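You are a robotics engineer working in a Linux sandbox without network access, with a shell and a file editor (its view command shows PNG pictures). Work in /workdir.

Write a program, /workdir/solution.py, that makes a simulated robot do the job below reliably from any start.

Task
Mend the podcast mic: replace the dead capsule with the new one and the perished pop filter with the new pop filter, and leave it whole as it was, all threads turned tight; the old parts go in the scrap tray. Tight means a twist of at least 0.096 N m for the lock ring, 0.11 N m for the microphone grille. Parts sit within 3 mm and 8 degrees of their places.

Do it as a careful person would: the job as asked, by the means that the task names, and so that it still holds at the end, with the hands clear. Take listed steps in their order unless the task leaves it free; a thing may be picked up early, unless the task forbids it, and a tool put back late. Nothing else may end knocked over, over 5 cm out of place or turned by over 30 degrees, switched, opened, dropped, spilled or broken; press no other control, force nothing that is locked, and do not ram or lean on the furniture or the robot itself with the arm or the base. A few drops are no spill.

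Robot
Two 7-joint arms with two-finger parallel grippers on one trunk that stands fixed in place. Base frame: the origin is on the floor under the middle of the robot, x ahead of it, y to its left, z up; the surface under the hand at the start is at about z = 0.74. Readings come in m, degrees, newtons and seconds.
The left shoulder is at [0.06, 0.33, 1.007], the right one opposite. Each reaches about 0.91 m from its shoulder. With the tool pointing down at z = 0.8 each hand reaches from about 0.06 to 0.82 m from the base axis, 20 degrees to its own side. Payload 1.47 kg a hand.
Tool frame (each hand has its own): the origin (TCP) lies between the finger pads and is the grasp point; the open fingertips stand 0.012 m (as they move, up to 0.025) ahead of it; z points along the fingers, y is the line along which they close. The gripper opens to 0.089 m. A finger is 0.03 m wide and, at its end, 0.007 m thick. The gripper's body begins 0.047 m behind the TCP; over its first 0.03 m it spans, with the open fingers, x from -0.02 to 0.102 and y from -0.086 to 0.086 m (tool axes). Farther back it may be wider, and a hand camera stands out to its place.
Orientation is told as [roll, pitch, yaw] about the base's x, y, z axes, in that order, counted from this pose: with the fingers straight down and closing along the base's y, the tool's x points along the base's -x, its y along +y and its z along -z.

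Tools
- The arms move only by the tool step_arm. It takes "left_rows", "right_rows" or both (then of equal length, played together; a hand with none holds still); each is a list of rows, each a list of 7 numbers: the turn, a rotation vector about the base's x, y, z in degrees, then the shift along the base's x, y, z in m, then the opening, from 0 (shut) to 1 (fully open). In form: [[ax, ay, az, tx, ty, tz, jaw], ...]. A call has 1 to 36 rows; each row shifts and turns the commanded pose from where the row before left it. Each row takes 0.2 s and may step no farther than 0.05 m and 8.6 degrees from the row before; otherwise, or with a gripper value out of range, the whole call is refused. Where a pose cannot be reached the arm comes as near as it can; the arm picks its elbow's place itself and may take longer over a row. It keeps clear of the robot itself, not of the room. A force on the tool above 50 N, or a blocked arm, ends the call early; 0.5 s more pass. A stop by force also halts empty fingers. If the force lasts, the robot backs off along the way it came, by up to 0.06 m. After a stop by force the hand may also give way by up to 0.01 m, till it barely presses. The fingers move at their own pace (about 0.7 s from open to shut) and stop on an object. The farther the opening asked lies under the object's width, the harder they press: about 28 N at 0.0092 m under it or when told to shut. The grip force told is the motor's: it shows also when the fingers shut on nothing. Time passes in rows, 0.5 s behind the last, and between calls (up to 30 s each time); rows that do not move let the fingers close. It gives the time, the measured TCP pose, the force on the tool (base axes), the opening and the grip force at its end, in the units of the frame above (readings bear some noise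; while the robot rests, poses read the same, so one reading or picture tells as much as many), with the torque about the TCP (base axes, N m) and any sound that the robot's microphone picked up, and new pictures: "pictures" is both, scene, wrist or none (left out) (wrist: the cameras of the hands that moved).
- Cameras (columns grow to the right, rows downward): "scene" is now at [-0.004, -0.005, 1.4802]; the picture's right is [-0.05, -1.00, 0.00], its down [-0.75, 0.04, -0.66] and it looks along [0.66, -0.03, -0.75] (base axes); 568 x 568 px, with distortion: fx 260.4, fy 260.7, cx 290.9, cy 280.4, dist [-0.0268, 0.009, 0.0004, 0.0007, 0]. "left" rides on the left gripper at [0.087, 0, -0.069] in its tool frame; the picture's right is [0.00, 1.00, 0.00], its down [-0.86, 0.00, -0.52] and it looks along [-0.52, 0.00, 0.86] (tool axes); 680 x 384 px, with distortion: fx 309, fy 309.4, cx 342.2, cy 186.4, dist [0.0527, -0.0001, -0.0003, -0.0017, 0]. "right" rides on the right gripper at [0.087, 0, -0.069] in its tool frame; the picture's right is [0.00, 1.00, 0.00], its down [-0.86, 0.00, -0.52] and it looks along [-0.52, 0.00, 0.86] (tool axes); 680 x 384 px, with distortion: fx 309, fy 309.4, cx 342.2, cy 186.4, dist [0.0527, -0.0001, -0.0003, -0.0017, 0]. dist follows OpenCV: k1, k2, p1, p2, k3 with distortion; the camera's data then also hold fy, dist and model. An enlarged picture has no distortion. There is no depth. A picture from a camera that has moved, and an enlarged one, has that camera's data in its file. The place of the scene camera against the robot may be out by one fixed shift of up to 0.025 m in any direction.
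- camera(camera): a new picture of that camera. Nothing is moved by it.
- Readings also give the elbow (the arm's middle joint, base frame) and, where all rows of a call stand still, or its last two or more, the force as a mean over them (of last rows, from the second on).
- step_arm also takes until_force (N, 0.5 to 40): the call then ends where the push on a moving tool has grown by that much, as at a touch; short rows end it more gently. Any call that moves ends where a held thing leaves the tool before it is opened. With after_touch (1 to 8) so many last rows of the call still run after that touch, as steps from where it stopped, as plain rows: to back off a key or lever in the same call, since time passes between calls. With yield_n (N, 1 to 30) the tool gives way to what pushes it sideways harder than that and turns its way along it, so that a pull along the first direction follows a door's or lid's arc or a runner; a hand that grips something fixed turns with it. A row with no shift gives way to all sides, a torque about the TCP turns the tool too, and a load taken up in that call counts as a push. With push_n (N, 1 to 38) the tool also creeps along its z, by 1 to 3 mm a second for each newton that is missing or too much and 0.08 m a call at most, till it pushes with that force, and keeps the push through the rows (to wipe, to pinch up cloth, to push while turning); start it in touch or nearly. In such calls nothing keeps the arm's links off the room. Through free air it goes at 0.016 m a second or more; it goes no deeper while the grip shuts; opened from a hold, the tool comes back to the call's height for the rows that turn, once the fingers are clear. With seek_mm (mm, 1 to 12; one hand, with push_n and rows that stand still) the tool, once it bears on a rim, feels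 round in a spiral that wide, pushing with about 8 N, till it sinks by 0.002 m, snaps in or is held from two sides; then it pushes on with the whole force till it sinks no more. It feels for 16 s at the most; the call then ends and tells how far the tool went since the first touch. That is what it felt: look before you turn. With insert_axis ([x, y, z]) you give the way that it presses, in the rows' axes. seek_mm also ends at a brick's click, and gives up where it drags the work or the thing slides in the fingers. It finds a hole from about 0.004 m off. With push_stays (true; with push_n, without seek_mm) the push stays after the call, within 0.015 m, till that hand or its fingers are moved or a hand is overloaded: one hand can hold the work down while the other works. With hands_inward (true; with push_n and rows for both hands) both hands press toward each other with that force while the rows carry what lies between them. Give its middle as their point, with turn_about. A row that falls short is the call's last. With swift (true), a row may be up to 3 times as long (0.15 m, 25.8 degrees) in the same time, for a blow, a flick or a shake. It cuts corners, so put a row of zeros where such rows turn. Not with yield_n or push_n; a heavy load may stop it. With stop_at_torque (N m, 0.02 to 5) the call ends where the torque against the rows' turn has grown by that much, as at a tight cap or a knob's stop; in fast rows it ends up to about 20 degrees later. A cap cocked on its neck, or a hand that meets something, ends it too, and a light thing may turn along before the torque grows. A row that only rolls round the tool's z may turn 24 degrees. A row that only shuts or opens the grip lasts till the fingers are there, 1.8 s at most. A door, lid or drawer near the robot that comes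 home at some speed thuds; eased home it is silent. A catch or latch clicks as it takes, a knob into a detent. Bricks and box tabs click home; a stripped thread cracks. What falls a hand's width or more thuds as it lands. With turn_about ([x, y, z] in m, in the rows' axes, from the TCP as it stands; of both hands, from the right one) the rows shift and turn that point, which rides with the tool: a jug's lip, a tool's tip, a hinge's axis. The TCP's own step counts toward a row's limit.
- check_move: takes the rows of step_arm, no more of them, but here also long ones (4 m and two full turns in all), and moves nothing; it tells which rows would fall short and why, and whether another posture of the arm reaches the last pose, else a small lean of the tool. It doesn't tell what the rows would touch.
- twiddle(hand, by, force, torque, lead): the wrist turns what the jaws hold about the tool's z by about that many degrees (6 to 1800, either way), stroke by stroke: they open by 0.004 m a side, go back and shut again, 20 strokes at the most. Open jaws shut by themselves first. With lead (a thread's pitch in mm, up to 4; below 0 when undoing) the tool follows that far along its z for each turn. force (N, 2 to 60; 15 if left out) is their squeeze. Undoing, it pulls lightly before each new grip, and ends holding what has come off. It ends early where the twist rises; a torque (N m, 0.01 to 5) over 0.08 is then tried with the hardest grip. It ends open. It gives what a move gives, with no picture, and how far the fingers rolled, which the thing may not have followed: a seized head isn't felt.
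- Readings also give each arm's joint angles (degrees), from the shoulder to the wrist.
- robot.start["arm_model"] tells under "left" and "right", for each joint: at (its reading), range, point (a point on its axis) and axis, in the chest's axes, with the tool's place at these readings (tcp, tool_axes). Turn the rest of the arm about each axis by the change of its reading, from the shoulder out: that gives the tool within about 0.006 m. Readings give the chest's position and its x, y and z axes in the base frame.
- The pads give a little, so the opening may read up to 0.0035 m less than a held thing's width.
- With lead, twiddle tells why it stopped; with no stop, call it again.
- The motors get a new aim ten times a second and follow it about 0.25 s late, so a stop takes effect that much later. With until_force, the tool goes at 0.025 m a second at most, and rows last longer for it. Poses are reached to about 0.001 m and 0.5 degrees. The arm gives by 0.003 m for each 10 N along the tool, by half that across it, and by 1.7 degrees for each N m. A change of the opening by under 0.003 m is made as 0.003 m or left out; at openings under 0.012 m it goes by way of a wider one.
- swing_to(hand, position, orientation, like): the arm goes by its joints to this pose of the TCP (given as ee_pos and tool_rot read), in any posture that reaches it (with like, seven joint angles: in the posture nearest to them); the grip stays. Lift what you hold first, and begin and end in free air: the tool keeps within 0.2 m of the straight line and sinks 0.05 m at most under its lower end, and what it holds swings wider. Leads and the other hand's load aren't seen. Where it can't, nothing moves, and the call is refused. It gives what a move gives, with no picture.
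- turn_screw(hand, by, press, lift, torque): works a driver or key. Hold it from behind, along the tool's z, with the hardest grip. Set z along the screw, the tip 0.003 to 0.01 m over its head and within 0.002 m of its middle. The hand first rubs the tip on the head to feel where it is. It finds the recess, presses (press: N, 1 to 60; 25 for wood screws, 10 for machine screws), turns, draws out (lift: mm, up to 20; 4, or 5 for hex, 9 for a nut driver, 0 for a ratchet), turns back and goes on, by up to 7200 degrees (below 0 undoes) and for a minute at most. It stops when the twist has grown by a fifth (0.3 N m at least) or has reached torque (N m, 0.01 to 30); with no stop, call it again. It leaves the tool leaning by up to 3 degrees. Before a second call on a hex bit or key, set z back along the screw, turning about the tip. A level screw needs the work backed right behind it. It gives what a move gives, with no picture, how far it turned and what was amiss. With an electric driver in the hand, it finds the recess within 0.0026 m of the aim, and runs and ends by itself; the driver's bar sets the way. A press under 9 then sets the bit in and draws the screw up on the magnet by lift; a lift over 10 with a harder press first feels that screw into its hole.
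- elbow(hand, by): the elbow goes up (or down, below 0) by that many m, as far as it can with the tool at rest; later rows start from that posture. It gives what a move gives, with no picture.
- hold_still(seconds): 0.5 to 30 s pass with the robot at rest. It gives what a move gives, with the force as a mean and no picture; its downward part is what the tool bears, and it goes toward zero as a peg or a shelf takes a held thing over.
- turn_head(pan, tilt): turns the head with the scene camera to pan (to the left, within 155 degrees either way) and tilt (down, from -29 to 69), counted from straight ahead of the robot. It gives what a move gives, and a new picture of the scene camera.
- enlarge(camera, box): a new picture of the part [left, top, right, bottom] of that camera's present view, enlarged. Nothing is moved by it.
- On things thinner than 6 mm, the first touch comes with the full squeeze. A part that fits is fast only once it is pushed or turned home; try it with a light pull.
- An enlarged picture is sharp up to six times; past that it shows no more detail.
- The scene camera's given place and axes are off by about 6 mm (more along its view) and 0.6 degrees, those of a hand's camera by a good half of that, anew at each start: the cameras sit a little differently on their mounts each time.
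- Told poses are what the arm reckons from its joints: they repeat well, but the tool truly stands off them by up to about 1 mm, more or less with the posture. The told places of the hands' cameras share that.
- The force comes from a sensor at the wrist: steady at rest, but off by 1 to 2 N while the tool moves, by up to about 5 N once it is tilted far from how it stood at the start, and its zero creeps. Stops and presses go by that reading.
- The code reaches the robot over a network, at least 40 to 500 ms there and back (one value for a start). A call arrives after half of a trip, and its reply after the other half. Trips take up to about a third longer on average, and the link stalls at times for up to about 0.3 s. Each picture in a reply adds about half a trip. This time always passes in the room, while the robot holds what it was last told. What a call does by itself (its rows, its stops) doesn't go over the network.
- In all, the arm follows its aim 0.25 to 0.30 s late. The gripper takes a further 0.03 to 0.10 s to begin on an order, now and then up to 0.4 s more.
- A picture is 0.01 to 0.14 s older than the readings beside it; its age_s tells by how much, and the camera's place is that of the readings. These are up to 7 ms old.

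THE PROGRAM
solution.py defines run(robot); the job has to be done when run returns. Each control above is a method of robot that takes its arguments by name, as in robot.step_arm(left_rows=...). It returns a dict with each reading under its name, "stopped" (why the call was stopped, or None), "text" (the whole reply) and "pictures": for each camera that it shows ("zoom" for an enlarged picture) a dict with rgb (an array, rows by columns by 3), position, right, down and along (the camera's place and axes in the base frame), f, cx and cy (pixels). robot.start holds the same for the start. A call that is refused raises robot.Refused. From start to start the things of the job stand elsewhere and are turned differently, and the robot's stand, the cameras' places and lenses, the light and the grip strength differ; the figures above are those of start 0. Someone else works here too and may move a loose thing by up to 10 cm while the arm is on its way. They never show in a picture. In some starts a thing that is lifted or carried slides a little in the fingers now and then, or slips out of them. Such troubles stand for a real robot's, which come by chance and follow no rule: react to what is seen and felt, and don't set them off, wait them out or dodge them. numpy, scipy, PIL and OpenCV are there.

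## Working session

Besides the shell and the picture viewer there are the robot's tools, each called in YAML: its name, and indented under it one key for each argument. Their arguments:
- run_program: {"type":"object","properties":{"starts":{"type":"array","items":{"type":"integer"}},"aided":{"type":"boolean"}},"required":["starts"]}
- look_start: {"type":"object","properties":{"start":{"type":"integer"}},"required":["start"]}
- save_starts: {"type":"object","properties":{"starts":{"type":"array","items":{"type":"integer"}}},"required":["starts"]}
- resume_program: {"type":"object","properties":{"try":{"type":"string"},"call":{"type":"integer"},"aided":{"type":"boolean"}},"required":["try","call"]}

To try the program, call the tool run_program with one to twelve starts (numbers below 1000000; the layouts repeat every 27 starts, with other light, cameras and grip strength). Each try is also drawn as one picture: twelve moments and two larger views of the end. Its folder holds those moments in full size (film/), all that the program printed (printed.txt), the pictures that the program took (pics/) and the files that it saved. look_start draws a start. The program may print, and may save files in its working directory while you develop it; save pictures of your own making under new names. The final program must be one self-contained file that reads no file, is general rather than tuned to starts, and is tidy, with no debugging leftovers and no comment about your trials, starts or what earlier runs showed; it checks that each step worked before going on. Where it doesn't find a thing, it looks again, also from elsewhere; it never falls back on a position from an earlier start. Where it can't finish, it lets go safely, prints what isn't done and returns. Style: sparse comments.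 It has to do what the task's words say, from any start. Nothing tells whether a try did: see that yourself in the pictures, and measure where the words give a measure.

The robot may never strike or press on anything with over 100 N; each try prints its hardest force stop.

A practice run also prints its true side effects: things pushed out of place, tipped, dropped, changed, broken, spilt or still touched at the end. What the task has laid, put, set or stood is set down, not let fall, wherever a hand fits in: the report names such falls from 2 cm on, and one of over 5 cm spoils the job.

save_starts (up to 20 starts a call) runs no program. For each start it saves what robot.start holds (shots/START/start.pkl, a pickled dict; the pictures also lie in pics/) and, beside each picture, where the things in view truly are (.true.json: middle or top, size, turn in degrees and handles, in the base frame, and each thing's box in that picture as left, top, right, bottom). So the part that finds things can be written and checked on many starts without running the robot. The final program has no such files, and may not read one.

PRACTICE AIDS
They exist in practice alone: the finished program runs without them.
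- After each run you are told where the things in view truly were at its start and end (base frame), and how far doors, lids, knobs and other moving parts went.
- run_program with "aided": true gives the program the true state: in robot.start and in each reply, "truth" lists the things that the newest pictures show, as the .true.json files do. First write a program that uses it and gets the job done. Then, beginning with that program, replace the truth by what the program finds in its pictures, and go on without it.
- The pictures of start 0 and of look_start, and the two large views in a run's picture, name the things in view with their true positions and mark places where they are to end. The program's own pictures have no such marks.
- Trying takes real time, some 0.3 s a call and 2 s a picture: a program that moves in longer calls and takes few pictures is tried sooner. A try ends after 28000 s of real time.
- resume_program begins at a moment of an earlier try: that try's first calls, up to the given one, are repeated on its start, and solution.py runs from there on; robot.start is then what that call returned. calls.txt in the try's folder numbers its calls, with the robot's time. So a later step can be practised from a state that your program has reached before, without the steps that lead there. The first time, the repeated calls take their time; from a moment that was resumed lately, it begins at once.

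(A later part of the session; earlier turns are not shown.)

run_program:
  starts: [1,5,7]
  aided: true

```text
start 1: the program ran to its end; ended at 33 s after 30 calls; force stops 0; side effects: none; picture: runs/022_start1/film.png
truly, at the start (base frame, m): podcast mic middle [0.619, 0.098, 0.795], turned -51.0 degrees; new capsule middle [0.586, -0.088, 0.765], turned -32.0 degrees; new pop filter middle [0.535, -0.211, 0.755], turned 72.0 degrees; foam windshield middle [0.619, 0.098, 0.875], turned -51.0 degrees; microphone grille middle [0.619, 0.098, 0.86], turned -51.0 degrees; scrap top [0.531, 0.336, 0.744], turned -70.0 degrees; spares board middle [0.559, -0.231, 0.745], turned -89.0 degrees; scrap tray middle [0.531, 0.336, 0.752], turned -70.0 degrees
truly, at the end (base frame, m): podcast mic middle [0.618, 0.097, 0.795], turned -44.0 degrees; new capsule middle [0.586, -0.088, 0.765], turned -32.0 degrees; new pop filter middle [0.535, -0.211, 0.755], turned 72.0 degrees; foam windshield middle [0.618, 0.096, 0.875], turned -47.0 degrees; microphone grille middle [0.618, 0.097, 0.86], turned -44.0 degrees; scrap top [0.531, 0.336, 0.744], turned -70.0 degrees; microphone leaflet middle [0.836, -0.025, 0.873], turned -90.0 degrees; scrap tray middle [0.531, 0.336, 0.752], turned -70.0 degrees; spares board middle [0.559, -0.231, 0.745], turned -89.0 degrees; purple synth plug middle [0.928, 0.278, 0.749], turned -90.0 degrees; purple synth plug middle [0.928, 0.315, 0.749], turned -90.0 degrees
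   extra 1.8 {'taken': ''}
   extra 4.5 {'taken': ''}
   extra 6.2 {'taken': ''}
   extra 9.0 {'taken': ''}
   extra 9.0 {'taken': ''}
hand left [0.619 0.098] 0.07869596020441727
   extra 13.2 {'taken': ''}
   extra 13.2 {'1.56 times; it has an f, cx and cy of its own': ''}
   extra 16.2 {'taken': ''}
   extra 16.2 {'1.56 times; it has an f, cx and cy of its own': ''}
   extra 19.2 {'taken': ''}
   extra 19.2 {'1.56 times; it has an f, cx and cy of its own': ''}
{'cap': array([0.51, 0.01]), 'relay': array([0.48, 0.12]), 'foam': array([0.64, 0.24]), 'grille': array([0.46, 0.21]), 'lock': array([0.42, 0.05]), 'damper': array([0.39, 0.14])}
   extra 23.4 {'taken': ''}
   extra 23.4 {'2.33 times; it has an f, cx and cy of its own': ''}
   extra 28.0 {'taken': ''}
   extra 28.0 {'1.69 times; it has an f, cx and cy of its own': ''}
H 28.0 gripped foam off [-0.6 -0.7 -0.2] tilt 0 gap 0.0545 8.8 z 0.893
   extra 31.3 {'stopped in row 8 (left hand)': 'the held thing left the tool; the commanded pose is now the measured one'}
   extra 31.3 {'taken': ''}
   extra 31.3 {'1.70 times; it has an f, cx and cy of its own': ''}
H 31.3 pulled foam off [ 0.2 -1.4 58.8] tilt 0 gap 0.05 0.0 z 0.952
Traceback (most recent call last):
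  File "solution.py", line 317, in run
    for n in('foam','grille'): strip(W,n); setdown(W,n,S[n])
                               ~~~~~^^^^^
  File "solution.py", line 267, in strip
    h.move(at(m,clear+over+0.005),step=0.008); inhand('pulled',h,n)
                                               ~~~~~~^^^^^^^^^^^^^^
  File "solution.py", line 215, in inhand
    if norm(d)>0.05: raise Trouble('lost '+n+str(R.truth[t]))
                     ^^^^^^^^^^^^^^^^^^^^^^^^^^^^^^^^^^^^^^^^
<run_path>.Trouble: lost foam{'name': 'foam windshield', 'centre': [0.618, 0.096, 0.875], 'size': [0.058, 0.056, 0.057], 'yaw': -47.0, 'tilt': 0, 'foot_top_z': [0.846, 0.903]}
FAILED 31.3 Trouble("lost foam{'name': 'foam windshield', 'centre': [0.618, 0.096, 0.875], 'size': [0.058, 0.056, 0.057], 'yaw': -47.0, 'tilt': 0, 'foot_top_z': [0.846, 0.903]}")
   extra 31.3 {'taken': ''}
   extra 31.3 {'taken': ''}

start 5: the program ran to its end; ended at 99 s after 63 calls; force stops 0; side effects: mc grille is still touched; picture: runs/022_start5/film.png
truly, at the start (base frame, m): podcast mic middle [0.494, 0.044, 0.795], turned -131.0 degrees; new capsule middle [0.498, -0.336, 0.765], turned -141.0 degrees; new pop filter middle [0.562, -0.25, 0.755], turned 170.0 degrees; foam windshield middle [0.494, 0.044, 0.875], turned -131.0 degrees; microphone grille middle [0.494, 0.044, 0.86], turned -131.0 degrees; scrap top [0.521, 0.276, 0.744], turned -52.0 degrees; spares board middle [0.545, -0.311, 0.745], turned -101.0 degrees; scrap tray middle [0.521, 0.276, 0.752], turned -52.0 degrees; microphone leaflet middle [0.836, -0.091, 0.873], turned -86.0 degrees
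truly, at the end (base frame, m): podcast mic middle [0.495, 0.045, 0.795], turned -132.0 degrees; new capsule middle [0.498, -0.336, 0.765], turned -141.0 degrees; new pop filter middle [0.562, -0.25, 0.755], turned 170.0 degrees; foam windshield middle [0.562, -0.081, 0.768], turned -137.0 degrees; lock ring middle [0.495, 0.045, 0.855], turned -132.0 degrees; microphone grille middle [0.494, 0.044, 0.928], turned 8.0 degrees; perished pop filter middle [0.493, 0.044, 0.874], turned -131.0 degrees; scrap top [0.521, 0.276, 0.744], turned -52.0 degrees; scrap tray middle [0.521, 0.276, 0.752], turned -52.0 degrees; spares board middle [0.545, -0.311, 0.745], turned -101.0 degrees; microphone leaflet middle [0.836, -0.091, 0.873], turned -86.0 degrees
an f, cx and cy of its own': ''}
H 29.1 gripped foam off [0.4 0.5 0.4] tilt 0 gap 0.0527 5.0 z 0.894
   extra 33.6 {'taken': ''}
   extra 33.6 {'1.69 times; it has an f, cx and cy of its own': ''}
H 33.6 pulled foam off [-1.4 -0.5  9.8] tilt 2 gap 0.0512 1.8 z 0.951
   extra 36.7 {'taken': ''}
H 36.7 carried foam off [-2.  -0.1 12.2] tilt 1 gap 0.0508 2.4 z 0.952
   extra 41.5 {'stopped in row 3 (left hand)': "the force on the tool changed by as much as was asked; the commanded pose now lies on the row's line, as far along as the tool got"}
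  set foam 14.8
   extra 44.5 {'taken': ''}
   extra 48.4 {'taken': ''}
   extra 48.4 {'2.32 times; it has an f, cx and cy of its own': ''}
  grip off -0.7 [1.8 1.6 0.1] -175.3
  grip off 2.2 [1.9 1.9 0. ] -174.9
  grip off -2.5 [-0.3  2.4  0.7] -175.0
  grip off 0.8 [ 0.1 -0.1 -0.1] -174.9
   extra 92.8 {'taken': ''}
   extra 92.8 {'1.66 times; it has an f, cx and cy of its own': ''}
H 92.8 gripped grille off [-0.  -0.4  1.1] tilt 0 gap 0.0465 27.6 z 0.886
   extra 96.4 {'taken': ''}
   extra 96.4 {'1.65 times; it has an f, cx and cy of its own': ''}
H 96.4 pulled grille off [-0.6  0.4  1.3] tilt 0 gap 0.0465 27.2 z 0.945
Traceback (most recent call last):
  File "solution.py", line 317, in run
    for n in('foam','grille'): strip(W,n); setdown(W,n,S[n])
                                           ~~~~~~~^^^^^^^^^^
  File "solution.py", line 244, in setdown
    h.go(at(xy,top),yaw=h.yaw_at(at(xy,0)),lean=lean); inhand('carried',h,n,False)
    ~~~~^^^^^^^^^^^^^^^^^^^^^^^^^^^^^^^^^^^^^^^^^^^^^
  File "solution.py", line 154, in go
    stopped = self.move(*points, **how)
  File "solution.py", line 136, in move
    stopped = self.play(rows + [self.row()] * settle, **options)
  File "solution.py", line 98, in play
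    self.reply = self.robot.step_arm(**{f"{self.side}_rows": part}, **options)
                 ~~~~~~~~~~~~~~~~~~~^^^^^^^^^^^^^^^^^^^^^^^^^^^^^^^^^^^^^^^^^^
  File "solution.py", line 199, in <lambda>
    def __getattr__(s,n): return lambda **k: s.up(getattr(s.r,n)(**k))
                                                  ~~~~~~~~~~~~~~^^^^^
Refused: row 1 steps farther than a row can; nothing moved
FAILED 96.4 Refused('row 1 steps farther than a row can; nothing moved')
   extra 96.4 {'taken': ''}
   extra 96.4 {'taken': ''}

start 7: the program ran to its end; ended at 193 s after 132 calls; force stops 0; side effects: mc damper is still touched; picture: runs/022_start7/film.png
truly, at the start (base frame, m): podcast mic middle [0.55, -0.037, 0.795], turned -31.0 degrees; new capsule middle [0.541, -0.384, 0.765], turned 51.0 degrees; new pop filter middle [0.63, -0.312, 0.755], turned 66.0 degrees; foam windshield middle [0.55, -0.037, 0.875], turned -31.0 degrees; microphone grille middle [0.55, -0.037, 0.86], turned -31.0 degrees; scrap top [0.563, 0.213, 0.744], turned -69.0 degrees; scrap tray middle [0.563, 0.213, 0.752], turned -69.0 degrees; spares board middle [0.612, -0.35, 0.745], turned -105.0 degrees
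truly, at the end (base frame, m): podcast mic middle [0.55, -0.04, 0.795], turned -33.0 degrees; new capsule middle [0.541, -0.384, 0.765], turned 51.0 degrees; damping ring middle [0.461, 0.105, 0.892], turned -16.0 degrees; new pop filter middle [0.63, -0.312, 0.755], turned 66.0 degrees; foam windshield middle [0.487, -0.156, 0.768], turned -34.0 degrees; lock ring middle [0.391, -0.13, 0.75], turned 107.0 degrees; microphone grille middle [0.649, -0.14, 0.773], turned 88.0 degrees; dead capsule middle [0.55, -0.04, 0.855], turned -33.0 degrees; perished pop filter middle [0.41, -0.04, 0.749], turned -22.0 degrees; scrap top [0.563, 0.213, 0.744], turned -69.0 degrees; scrap tray middle [0.563, 0.213, 0.752], turned -69.0 degrees; red tour t-shirt middle [0.6, 0.651, 0.781], its own corners (two of the hem, then the upper outer ends) [[0.464, 0.695, 0.742], [0.6, 0.669, 0.741], [0.514, 0.574, 0.743], [0.53, 0.729, 0.741]], the middle of its top edge [0.739, 0.642, 0.749], 13% lying open
 lies on the row's line, as far along as the tool got"}
  set old filter -0.2
   extra 119.6 {'taken': ''}
   extra 122.3 {'taken': ''}
   extra 122.3 {'2.33 times; it has an f, cx and cy of its own': ''}
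  grip off 0.4 [-0.2  0.   2.7] 152.0
  grip off -1.3 [-0.2  0.1  0.5] 151.9
  grip off 1.5 [0.  0.5 0.3] 152.1
  grip off -0.9 [-0.2  0.8  0. ] 152.1
   extra 164.9 {'taken': ''}
   extra 164.9 {'1.69 times; it has an f, cx and cy of its own': ''}
H 164.9 gripped lock off [-0.2 -0.   0.8] tilt 0 gap 0.0344 16.3 z 0.883
   extra 167.4 {'taken': ''}
   extra 167.4 {'1.69 times; it has an f, cx and cy of its own': ''}
H 167.4 pulled lock off [-0.4 -0.4  1. ] tilt 0 gap 0.0344 16.9 z 0.915
   extra 170.1 {'taken': ''}
H 170.1 carried lock off [-0.1 -0.1  1.1] tilt 0 gap 0.0344 16.4 z 0.916
   extra 174.8 {'stopped in row 5 (right hand)': "the force on the tool changed by as much as was asked; the commanded pose now lies on the row's line, as far along as the tool got"}
  set lock 0.5
   extra 178.3 {'taken': ''}
   extra 181.3 {'taken': ''}
   extra 181.3 {'2.33 times; it has an f, cx and cy of its own': ''}
   extra 186.0 {'taken': ''}
   extra 186.0 {'1.74 times; it has an f, cx and cy of its own': ''}
H 186.0 gripped damper off [0.9 0.3 0.1] tilt 0 gap 0.0276 17.3 z 0.879
   extra 188.5 {'taken': ''}
   extra 188.5 {'1.74 times; it has an f, cx and cy of its own': ''}
H 188.5 pulled damper off [ 0.2  0.5 -0.2] tilt 0 gap 0.0276 16.2 z 0.913
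   extra 191.4 {'right hand out of reach, approached as far as the arm can': 'row 6 (row 6: joint 1 at its end (1 is at the shoulder); short by 0.01 m and 1.0 degrees)'}
   extra 192.6 {'right hand out of reach, approached as far as the arm can': 'row 2 (row 2: joint 1 at its end (1 is at the shoulder); short by 0.02 m and 2.0 degrees)'}
Traceback (most recent call last):
  File "solution.py", line 319, in run
    for n in('lock','damper'): strip(W,n); setdown(W,n,S[n])
                                           ~~~~~~~^^^^^^^^^^
  File "solution.py", line 244, in setdown
    h.go(at(xy,top),yaw=h.yaw_at(at(xy,0)),lean=lean); inhand('carried',h,n,False)
    ~~~~^^^^^^^^^^^^^^^^^^^^^^^^^^^^^^^^^^^^^^^^^^^^^
  File "solution.py", line 158, in go
    raise Trouble(f"the {self.side} hand did not get to {np.round(goal, 3)}")
<run_path>.Trouble: the right hand did not get to [0.44  0.14  0.913]
FAILED 192.6 Trouble('the right hand did not get to [0.44  0.14  0.913]')
   extra 192.6 {'taken': ''}
   extra 192.6 {'taken': ''}
```

```bash
cd /workdir; ls; ls dev runs; cat dev/p1_base.py dev/p3_hand.py
```

```text
dev
pics
runs
shots
solution.py
start0
dev:
exp_thread.py
last.py
lib.py
mk.sh
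p1_base.py
p3_hand.py
proto.py
sheet.py

runs:
002_start2
003_start4
004_start4
005_start4
006_start4
007_start4
008_start4
009_start4
010_start4
011_start4
012_start4
013_start4
014_start4
015_start4
016_start4
017_start4
018_start4
019_start4
020_start4
021_start4
022_start1
022_start5
022_start7
"""Mend the podcast mic: strip it, scrap the old capsule and pop filter, rebuild it with the new ones."""
from dataclasses import dataclass

import cv2
import numpy as np
from scipy import ndimage
from scipy.optimize import least_squares
from scipy.spatial.transform import Rotation

TABLE = 0.74
FULL_OPENING = 0.089
SHOULDER = {"left": np.array([0.06, 0.33, 1.007]), "right": np.array([0.06, -0.33, 1.007])}
UP = np.array([0.0, 0.0, 1.0])


class Trouble(Exception):
    """A step that cannot be done."""


def norm(v):
    return float(np.linalg.norm(v))


def at(xy, z):
    return np.array([xy[0], xy[1], z], float)


def heading(degrees):
    return np.array([np.cos(np.radians(degrees)), np.sin(np.radians(degrees)), 0.0])


def wrapped(degrees):
    return (degrees + 180.0) % 360.0 - 180.0


def tool_axes(yaw, lean=0.0, roll=0.0):
    """Fingers down, the camera behind them as seen along yaw; lean points them ahead."""
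    return Rotation.from_euler("xyz", [roll, -lean, yaw], degrees=True).as_matrix() @ np.diag([-1.0, 1.0, -1.0])


def fingertip(gap):
    """How far the fingertips stand ahead of the TCP."""
    return np.sqrt(0.055**2 - (gap / 2 - 0.009) ** 2) - 0.030


class Hand:
    """One arm. It keeps track of the commanded pose, from which the rows are counted."""

    def __init__(self, robot, side):
        self.robot, self.side = robot, side
        self.sign = 1 if side == "left" else -1
        self.reply = robot.start
        self.aim = self.position
        self.yaw = self.read("tool_rot")[2]
        self.yaw = self.nearest_yaw(self.yaw, self.aim, 360)
        self.lean = 0.0
        self.aim_axes = self.axes
        self.opening = self.gap
        self.correction = np.zeros(6)

    def read(self, name):
        return np.array(self.reply[f"{self.side}_{name}"], float)

    @property
    def position(self):
        return self.read("ee_pos")

    @property
    def axes(self):
        roll, pitch, yaw = self.read("tool_rot")
        return tool_axes(yaw, -pitch, roll)

    @property
    def gap(self):
        return float(self.read("finger_gap"))

    def azimuth(self, point):
        d = point[:2] - SHOULDER[self.side][:2]
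        return float(np.degrees(np.arctan2(d[1], d[0])))

    def yaw_at(self, point, turn=0.0):
        """The yaw that lies `turn` degrees (0 to 320) from one end of the wrist's range."""
        return self.azimuth(point) + self.sign * (turn + 5)

    def nearest_yaw(self, yaw, point, period=180):
        first = self.yaw_at(point, -25)
        return first + self.sign * (self.sign * (yaw - first) % period)

    def spare_reach(self, point, yaw=0.0, lean=0.0):
        z = tool_axes(yaw, lean)[:, 2]
        to_flange = point - 0.247 * z - SHOULDER[self.side]
        aside = to_flange - (to_flange @ z) * z
        return 0.641 - norm(to_flange - 0.076 * aside / norm(aside))

    def play(self, rows, **options):
        for first in range(0, len(rows), 36):
            part = [[float(v) for v in row] for row in rows[first:first + 36]]
            self.reply = self.robot.step_arm(**{f"{self.side}_rows": part}, **options)
            if self.reply["stopped"]:
                break
        return self.reply["stopped"]

    def row(self, turn=(0, 0, 0), shift=(0, 0, 0)):
        return [*turn, *shift, min(1.0, max(0.0, self.opening / FULL_OPENING))]

    def rows_to(self, point, yaw, lean, step, turn):
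        upright = abs(lean) + abs(self.lean) < 0.01
        turn = turn if upright else min(turn, 7.5)
        angle = np.hypot(yaw - self.yaw, lean - self.lean)
        count = int(max(1, np.ceil(norm(point - self.aim) / step), np.ceil(angle / turn)))
        rows, before = [], tool_axes(self.yaw, self.lean)
        for share in np.arange(1, count + 1) / count:
            after = tool_axes(self.yaw + share * (yaw - self.yaw), self.lean + share * (lean - self.lean))
            rows.append(self.row(Rotation.from_matrix(after @ before.T).as_rotvec(degrees=True),
                                 (point - self.aim) / count))
            before = after
        self.aim, self.yaw, self.lean = np.array(point, float), yaw, lean
        return rows

    def trim(self):
        """A row that takes out what the orientation has drifted."""
        wanted = tool_axes(self.yaw, self.lean)
        turn = Rotation.from_matrix(wanted @ self.aim_axes.T).as_rotvec(degrees=True)
        count = int(np.ceil(norm(turn) / 7.5)) if norm(turn) > 0.15 else 0
        return [self.row(turn / max(count, 1))] * count

    def move(self, *points, yaw=None, lean=None, step=0.035, turn=20.0, settle=0, **options):
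        """Go through the points; the turn is made on the longest leg. Tells why it stopped, if it did."""
        points = [np.array(p, float) for p in points] or [self.aim]
        legs = [norm((b - a)[:2]) for a, b in zip([self.aim] + points, points)]
        rows = self.trim()
        for i, point in enumerate(points):
            turning = i == int(np.argmax(legs))
            rows += self.rows_to(point, yaw if turning and yaw is not None else self.yaw,
                                 lean if turning and lean is not None else self.lean, step, turn)
        stopped = self.play(rows + [self.row()] * settle, **options)
        self.follow(stopped, upright_leg=len(points) == 1 and legs[0] < 0.003)
        return stopped

    def follow(self, stopped, upright_leg=False):
        wanted = tool_axes(self.yaw, self.lean)
        if stopped or norm(self.position - self.aim) > 0.003:
            self.aim = at(self.aim, self.position[2]) if stopped and upright_leg else self.position
            self.yaw += wrapped(self.read("tool_rot")[2] - self.yaw)
            self.aim_axes = self.axes
        else:
            self.aim = self.aim + 0.25 * (self.position - self.aim)
            drift = Rotation.from_matrix(self.axes @ wanted.T).as_rotvec()
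            self.aim_axes = Rotation.from_rotvec(0.3 * drift).as_matrix() @ wanted

    def go(self, *points, **how):
        """A move through free air that has to arrive."""
        goal = np.array(points[-1] if points else self.aim, float)
        stopped = self.move(*points, **how)
        if not stopped and norm(self.position - goal) > 0.003:
            stopped = self.move(goal, **how)
        if stopped or norm(self.position - goal) > 0.005:
            raise Trouble(f"the {self.side} hand did not get to {np.round(goal, 3)}")

    def lower(self, z, force, xy=None):
        """Go down to z by feel; tells whether something was touched."""
        return bool(self.move(at(self.aim if xy is None else xy, z), step=0.005, until_force=force))

    def jaws(self, opening, settle=0):
        self.opening = opening
        self.play([self.row()] * (1 + settle))

    def picture(self):
        self.reply = {**self.reply, **self.robot.camera(camera=self.side)}
        return View(self.reply["pictures"][self.side], self)
```

```bash
cd /workdir; cat dev/proto.py; ls runs/022_start*; cat dev/sheet.py dev/last.py
```

```text
import pickle, os
class View:
    def __init__(s,p,hand): s.p=p
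    def project(s,X):
        P=s.p; d=np.array(X)-P['position']; z=d@P['along']
        return P['cx']+P['f']*(d@P['right'])/z, P['cy']+P['f']*(d@P['down'])/z, P['f']/z
PART={ # name: truth name, width, height, seat, TCP over bottom, squeeze
 'foam':('foam windshield',0.057,0.057,0.846,0.047,0.051),
 'grille':('microphone grille',0.047,0.067,0.826,0.049,0.039),
 'old filter':('perished pop filter',0.036,0.018,0.865,0.0275,0.029),
 'cap':('resonator cap',0.027,0.010,0.8665,0.0262,0.021),
 'lock':('lock ring',0.035,0.021,0.844,0.028,0.028),
 'damper':('damping ring',0.028,0.009,0.853,0.0265,0.022),
 'old capsule':('dead capsule',0.021,0.038,0.836,0.045,0.014),
 'new capsule':('new capsule',0.021,0.038,0.836,0.045,0.014),
 'new filter':('new pop filter',0.036,0.018,0.865,0.029,0.0345)}
class Spy:
    def __init__(s,robot): s.r=robot; s.start=robot.start; s.truth={}; s.up(robot.start); s.data=[]; s.Refused=robot.Refused
    def up(s,r):
        t=r.get('truth')
        if t:
            s.now={x['name']:x for x in (t['things'] if isinstance(t,dict) else t)}; s.truth.update(s.now)
        s.t=r.get('t',getattr(s,'t',0))
        extra=[k for k in r if k not in s.start and 'joints allow' not in k and 'mean' not in k]
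        if extra: print('   extra',s.t,{k:r[k] for k in extra})
        return r
    def __getattr__(s,n): return lambda **k: s.up(getattr(s.r,n)(**k))
def run(robot):
    R=Spy(robot); H={s:Hand(R,s) for s in SHOULDER}
    def keep(tag,h,pic): R.data.append(dict(tag=tag,pic=pic,truth=dict(R.now),all=dict(R.truth),side=h.side,pos=h.position,rot=h.read('tool_rot'),gap=h.gap))
    def shot(tag,h,X=None,half=0.04):
        v=h.picture(); keep(tag,h,v.p)
        if X is not None:
            u,w,k=v.project(X); k*=half
            r=R.enlarge(camera=h.side,box=[int(max(0,u-k*1.77)),int(max(0,w-k)),int(min(680,u+k*1.77)),int(min(384,w+k))]); keep(tag+' zoom',h,r['pictures']['zoom'])
    def C(n): return np.array(R.truth[n]['centre'])
    def rest(h): h.opening=0.089; h.go(at(h.aim,max(h.aim[2],0.95)),[0.36,h.sign*0.40,1.02],yaw=h.sign*15,lean=0)
    def inhand(tag,h,n,pic=True):
        t,w,ht,seat,over,sq=PART[n]
        shot(tag+' '+n,h,h.position+h.axes[:,2]*(over-ht/2) if pic else None,0.045)
        if t in R.now:
            d=(C(t)-h.position)@h.axes; print('H',R.t,tag,n,'off',np.round((d-[0,0,over-ht/2])*1000,1),'tilt',R.truth[t]['tilt'],'gap',h.gap,h.read('gripper_force'),'z %.3f'%h.position[2])
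            if norm(d)>0.05: raise Trouble('lost '+n+str(R.truth[t]))
        else: print('H',R.t,tag,n,'unseen',h.gap)
    def find(h,n):
        t,w,ht,seat,over,sq=PART[n]
        for k in range(3):
            p=C(t); lean=0
            while h.spare_reach(at(p,0.85),h.yaw_at(p),lean)<0: lean+=5
            q=at(p,0.94); 
            while h.spare_reach(q,h.yaw_at(p),lean)<0: q=q-0.01*heading(h.azimuth(p))
            h.opening=w+0.02; h.go(at(h.aim,0.94) if h.spare_reach(at(h.aim,0.94),h.yaw,h.lean)>0 else h.aim,q,at(p,0.85),yaw=h.yaw_at(p),lean=lean)
            shot('find '+n,h,C(t),max(0.035,ht*0.8))
            if norm(C(t)-p)<0.004: return C(t)
            print('MOVED',R.t,n,p,C(t),R.truth[t]['tilt'])
    def pick(h,n,cross=False,light=False):
        t,w,ht,seat,over,sq=PART[n]; p=find(h,n); z=p[2]-ht/2+over
        if cross: 
            h.go(yaw=h.yaw+h.sign*90); shot('find90 '+n,h,p,max(0.035,ht*0.8))
        tool=at(p,z)-(0.02*np.sin(np.radians(h.lean)))*heading(h.yaw)
        h.go(tool+UP*0.015); 
        if h.lower(z,5): print('BUMP',n)
        if cross:
            h.jaws(sq); x=h.position; c=h.axes[:,1]; h.jaws(w+0.016); h.go(h.aim+((x-h.aim)@c)*c,yaw=h.yaw-h.sign*90)
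        if light: h.jaws(sq); h.jaws(0.041); sq=0.0347
        h.jaws(sq); inhand('gripped',h,n)
        if light: h.go(h.aim+UP*0.015,step=0.004); h.jaws(0.029)
    def setdown(h,n,xy,z0=TABLE,lean=None):
        t,w,ht,seat,over,sq=PART[n]
        top=max(h.aim[2],0.83+over)
        if norm(h.aim[:2]-m)>0.05 and h.aim[2]<top: h.go(at(h.aim,top)); inhand('lifted',h,n,False)
        h.go(at(xy,top),yaw=h.yaw_at(at(xy,0)),lean=lean); inhand('carried',h,n,False)
        h.go(at(xy,z0+over+0.018)); h.lower(z0+over-0.006,3); print('  set',n,'%.1f'%((h.position[2]-z0-over)*1000)); h.jaws(w+0.016); h.go(at(h.aim,0.85)); shot('parked '+n,h)
    def strip(h,n):
        nonlocal m
        t,w,ht,seat,over,sq=PART[n]; h.opening=w+0.018
        h.go(at(h.aim,0.945),at(m,0.945),yaw=h.yaw_at(m)); shot('mic '+n,h,at(m,0.85),0.05)
        if norm(C('podcast mic')[:2]-m)>0.0015: print('MIC MOVED',m,C('podcast mic')); m=C('podcast mic')[:2]; h.go(at(m,0.945))
        h.go(at(m,seat+over),step=0.015)
        if n in('grille','lock'):
            pitch=0.001 if n=='grille' else 0.00125
            a,b=sorted([h.yaw_at(m,0),h.yaw_at(m,305)])
            for k in range(6):
                h.opening=w+0.01; h.go(at(m,h.aim[2]),yaw=a,turn=24); h.jaws(sq,1); c=h.axes[:,1]
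                print('  grip off %.1f'%(((h.position-at(m,0))@c)*1000),h.read('ft_force'),h.read('joint angles')[6])
                h.move(at(m,h.aim[2]+pitch*305/360),yaw=b,turn=24)
                if k>=3:
                    z=h.aim[2]
                    if not h.move(at(m,z+0.006),step=0.003,until_force=5): break
                    print('  still on')
                h.jaws(w+0.01)
        else: h.jaws(sq)
        inhand('gripped',h,n)
        clear={'foam':0.9,'grille':0.89,'old filter':0.882,'cap':0.882,'lock':0.882,'damper':0.882,'old capsule':0.858}[n]
        h.move(at(m,clear+over+0.005),step=0.008); inhand('pulled',h,n)
    def mount(h,n):
        t,w,ht,seat,over,sq=PART[n]
        clear={'foam':0.9,'grille':0.89,'new filter':0.884,'cap':0.882,'lock':0.882,'damper':0.882,'new capsule':0.858}[n]
        h.go(at(h.aim,clear+over+0.012)); inhand('lifted',h,n,False)
        h.go(at(m,clear+over+0.012),yaw=h.yaw_at(m),settle=1); inhand('above',h,n)
        start=seat+(0.0037 if n=='lock' else 0.003 if n=='grille' else 0)
        hang=h.position[2]-(C(t)[2]-ht/2)
        for k in range(4):
            h.lower(start+hang-0.002,10 if n=='foam' else 6,m); high=h.position[2]-hang-start
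            print('  mount',n,'high %.1f'%(high*1000),np.round((h.position[:2]-m)*1000,1))
            if high<0.002: break
            h.play([h.row()]*2,push_n=5,seek_mm=2); h.aim=h.position; print('  seek',h.reply['stopped'])
        if n in('grille','lock'):
            pitch=0.001 if n=='grille' else 0.00125
            a,b=sorted([h.yaw_at(m,0),h.yaw_at(m,305)]); done=0
            for k in range(8):
                if h.yaw-a>30:
                    d=h.yaw-a if done>=980 else min(h.yaw-a,1000-done); y=h.yaw
                    st=h.move(at(m,h.aim[2]-pitch*d/360),yaw=h.yaw-d,turn=24 if done<980 else 8,**({} if done<980 else dict(stop_at_torque=0.13))); done+=y-h.yaw
                    if st: break
                if h.yaw-a<=30: h.jaws(w+0.01); h.go(at(m,h.aim[2]),yaw=b,turn=24); h.jaws(sq)
            if h.yaw-a<45: h.jaws(w+0.01); h.go(yaw=h.yaw+90,turn=24); h.jaws(sq)
            T=[]
            for k in range(12):
                h.move(yaw=h.yaw-3,settle=1); T.append(h.read('moment')[2])
                if T[-1]>0.25: break
            print('  tight',n,done,T)
        h.jaws(w+0.018); h.go(at(m,0.945)); shot('mounted '+n,h,at(m,0.86),0.05); print('  now',n,R.truth[t]['centre'],R.truth[t]['tilt'])
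    try:
        for s in H.values(): 
            for p in ([0.40,s.sign*0.14,1.03],[0.40,s.sign*0.36,1.03]): s.go(p,yaw=0); shot('survey',s)
        r=R.camera(camera='scene'); keep('scene',s,r['pictures']['scene'])
        m=C('podcast mic')[:2]
        W=max(H.values(),key=lambda h:h.spare_reach(at(m,0.95))); L,Rt=H['left'],H['right']; print('hand',W.side,m,W.spare_reach(at(m,0.95)))
        for turn in (0,90,180):
            W.go(at(m,0.955),yaw=W.yaw_at(m,turn),settle=1); shot('calib',W,at(m,0.79),0.1)
        spots=[]; obst=[(m,0.14),(C('scrap tray')[:2],0.14),(C('new capsule')[:2],0.1),(C('new pop filter')[:2],0.1)]
        B=R.truth['spares board']; 
        def offboard(p):
            d=at(p,0)-B['centre']; return max(abs(d@heading(B['yaw']))-0.16,abs(d@heading(B['yaw']+90))-0.085)>0.045
        G=[np.array([x,y]) for x in np.arange(0.38,0.66,0.01) for y in np.arange(-0.3,0.3,0.01)]
        def spot(hands):
            c=[p for p in G if offboard(p) and all(norm(p-o)>r for o,r in obst) and all(h.spare_reach(at(p,0.94))>0 for h in hands)]
            p=min(c,key=lambda p:norm(p-m)); obst.append((p,0.088)); return p
        S={n:spot([W,L,Rt] if n in('cap','relay') else [W]) for n in('cap','relay','foam','grille','lock','damper')}; print(S)
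        def scrap(n,k,held=False):
            if not held: pick(L,n,light=n=='old filter')
            T=R.truth['scrap tray']; p=np.array(T['centre'])+k*0.03*heading(T['yaw'])
            setdown(L,n,p[:2],0.744)
        for n in('foam','grille'): strip(W,n); setdown(W,n,S[n])
        strip(W,'old filter'); setdown(W,'old filter',S['cap'])
        for n in('lock','damper'): strip(W,n); setdown(W,n,S[n])
        strip(W,'old capsule')
        if W is L: scrap('old capsule',1,True)
        else: setdown(W,'old capsule',S['relay']); rest(W); scrap('old capsule',1)
        scrap('old filter',-1)
        if W is not L: rest(L)
        def fetch(n):
            if W.spare_reach(at(C(PART[n][0]),0.94))<0:
                if W is L: rest(L)
                pick(Rt,n); setdown(Rt,n,S['relay'])
                if W is L: rest(Rt)
        for n in('new capsule','damper','lock','cap','new filter','grille','foam'):
            if n.startswith('new'): fetch(n)
            pick(W,n,cross=True); mount(W,n)
        rest(W); print('DONE')
    except Exception as e:
        import traceback; traceback.print_exc(); print('FAILED',R.t,repr(e))
        for h in H.values(): shot('end',h)
    pickle.dump(R.data,open('data.pkl','wb'))
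runs/022_start1:
calls.txt
data.pkl
film
film.png
pics
printed.txt
solution.py

runs/022_start5:
calls.txt
data.pkl
film
film.png
pics
printed.txt
solution.py

runs/022_start7:
calls.txt
data.pkl
film
film.png
pics
printed.txt
solution.py
import sys,glob
from PIL import Image,ImageDraw
run=sorted(glob.glob('/workdir/runs/%s*'%sys.argv[1]))[-1]
pat=sys.argv[2] if len(sys.argv)>2 else ''
cols=int(sys.argv[3]) if len(sys.argv)>3 else 3
fs=[]
for p in pat.split(','): fs+=sorted(glob.glob(run+'/pics/*%s*.png'%p))
w=int(sys.argv[4]) if len(sys.argv)>4 else 520
ims=[Image.open(f).convert('RGB') for f in fs]
ims=[i.resize((w,int(i.height*w/i.width))) for i in ims]
h=max(i.height for i in ims)
W=Image.new('RGB',(w*min(cols,len(ims)),h*((len(ims)+cols-1)//cols)))
for k,(i,f) in enumerate(zip(ims,fs)):
    ImageDraw.Draw(i).text((4,4),f.split('/')[-1],fill=(255,255,0))
    W.paste(i,(w*(k%cols),h*(k//cols)))
W.save('/workdir/pics/a.png'); print(len(fs),W.size)
import sys,glob
from PIL import Image,ImageDraw
run=sorted(glob.glob('/workdir/runs/%s*'%sys.argv[1]))[-1]
pat=sys.argv[2]; n=int(sys.argv[3]); w=int(sys.argv[4]) if len(sys.argv)>4 else 520
cols=int(sys.argv[5]) if len(sys.argv)>5 else 3
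fs=sorted(glob.glob(run+'/pics/*%s*.png'%pat),key=lambda f:int(f.split('/')[-1].split('_')[0]))[-n:]
ims=[Image.open(f).convert('RGB') for f in fs]
ims=[i.resize((w,int(i.height*w/i.width))) for i in ims]
h=max(i.height for i in ims)
W=Image.new('RGB',(w*min(cols,len(ims)),h*((len(ims)+cols-1)//cols)))
for k,(i,f) in enumerate(zip(ims,fs)):
    ImageDraw.Draw(i).text((4,4),f.split('/')[-1],fill=(255,255,0))
    W.paste(i,(w*(k%cols),h*(k//cols)))
W.save('/workdir/pics/a.png'); print(len(fs),W.size)
```

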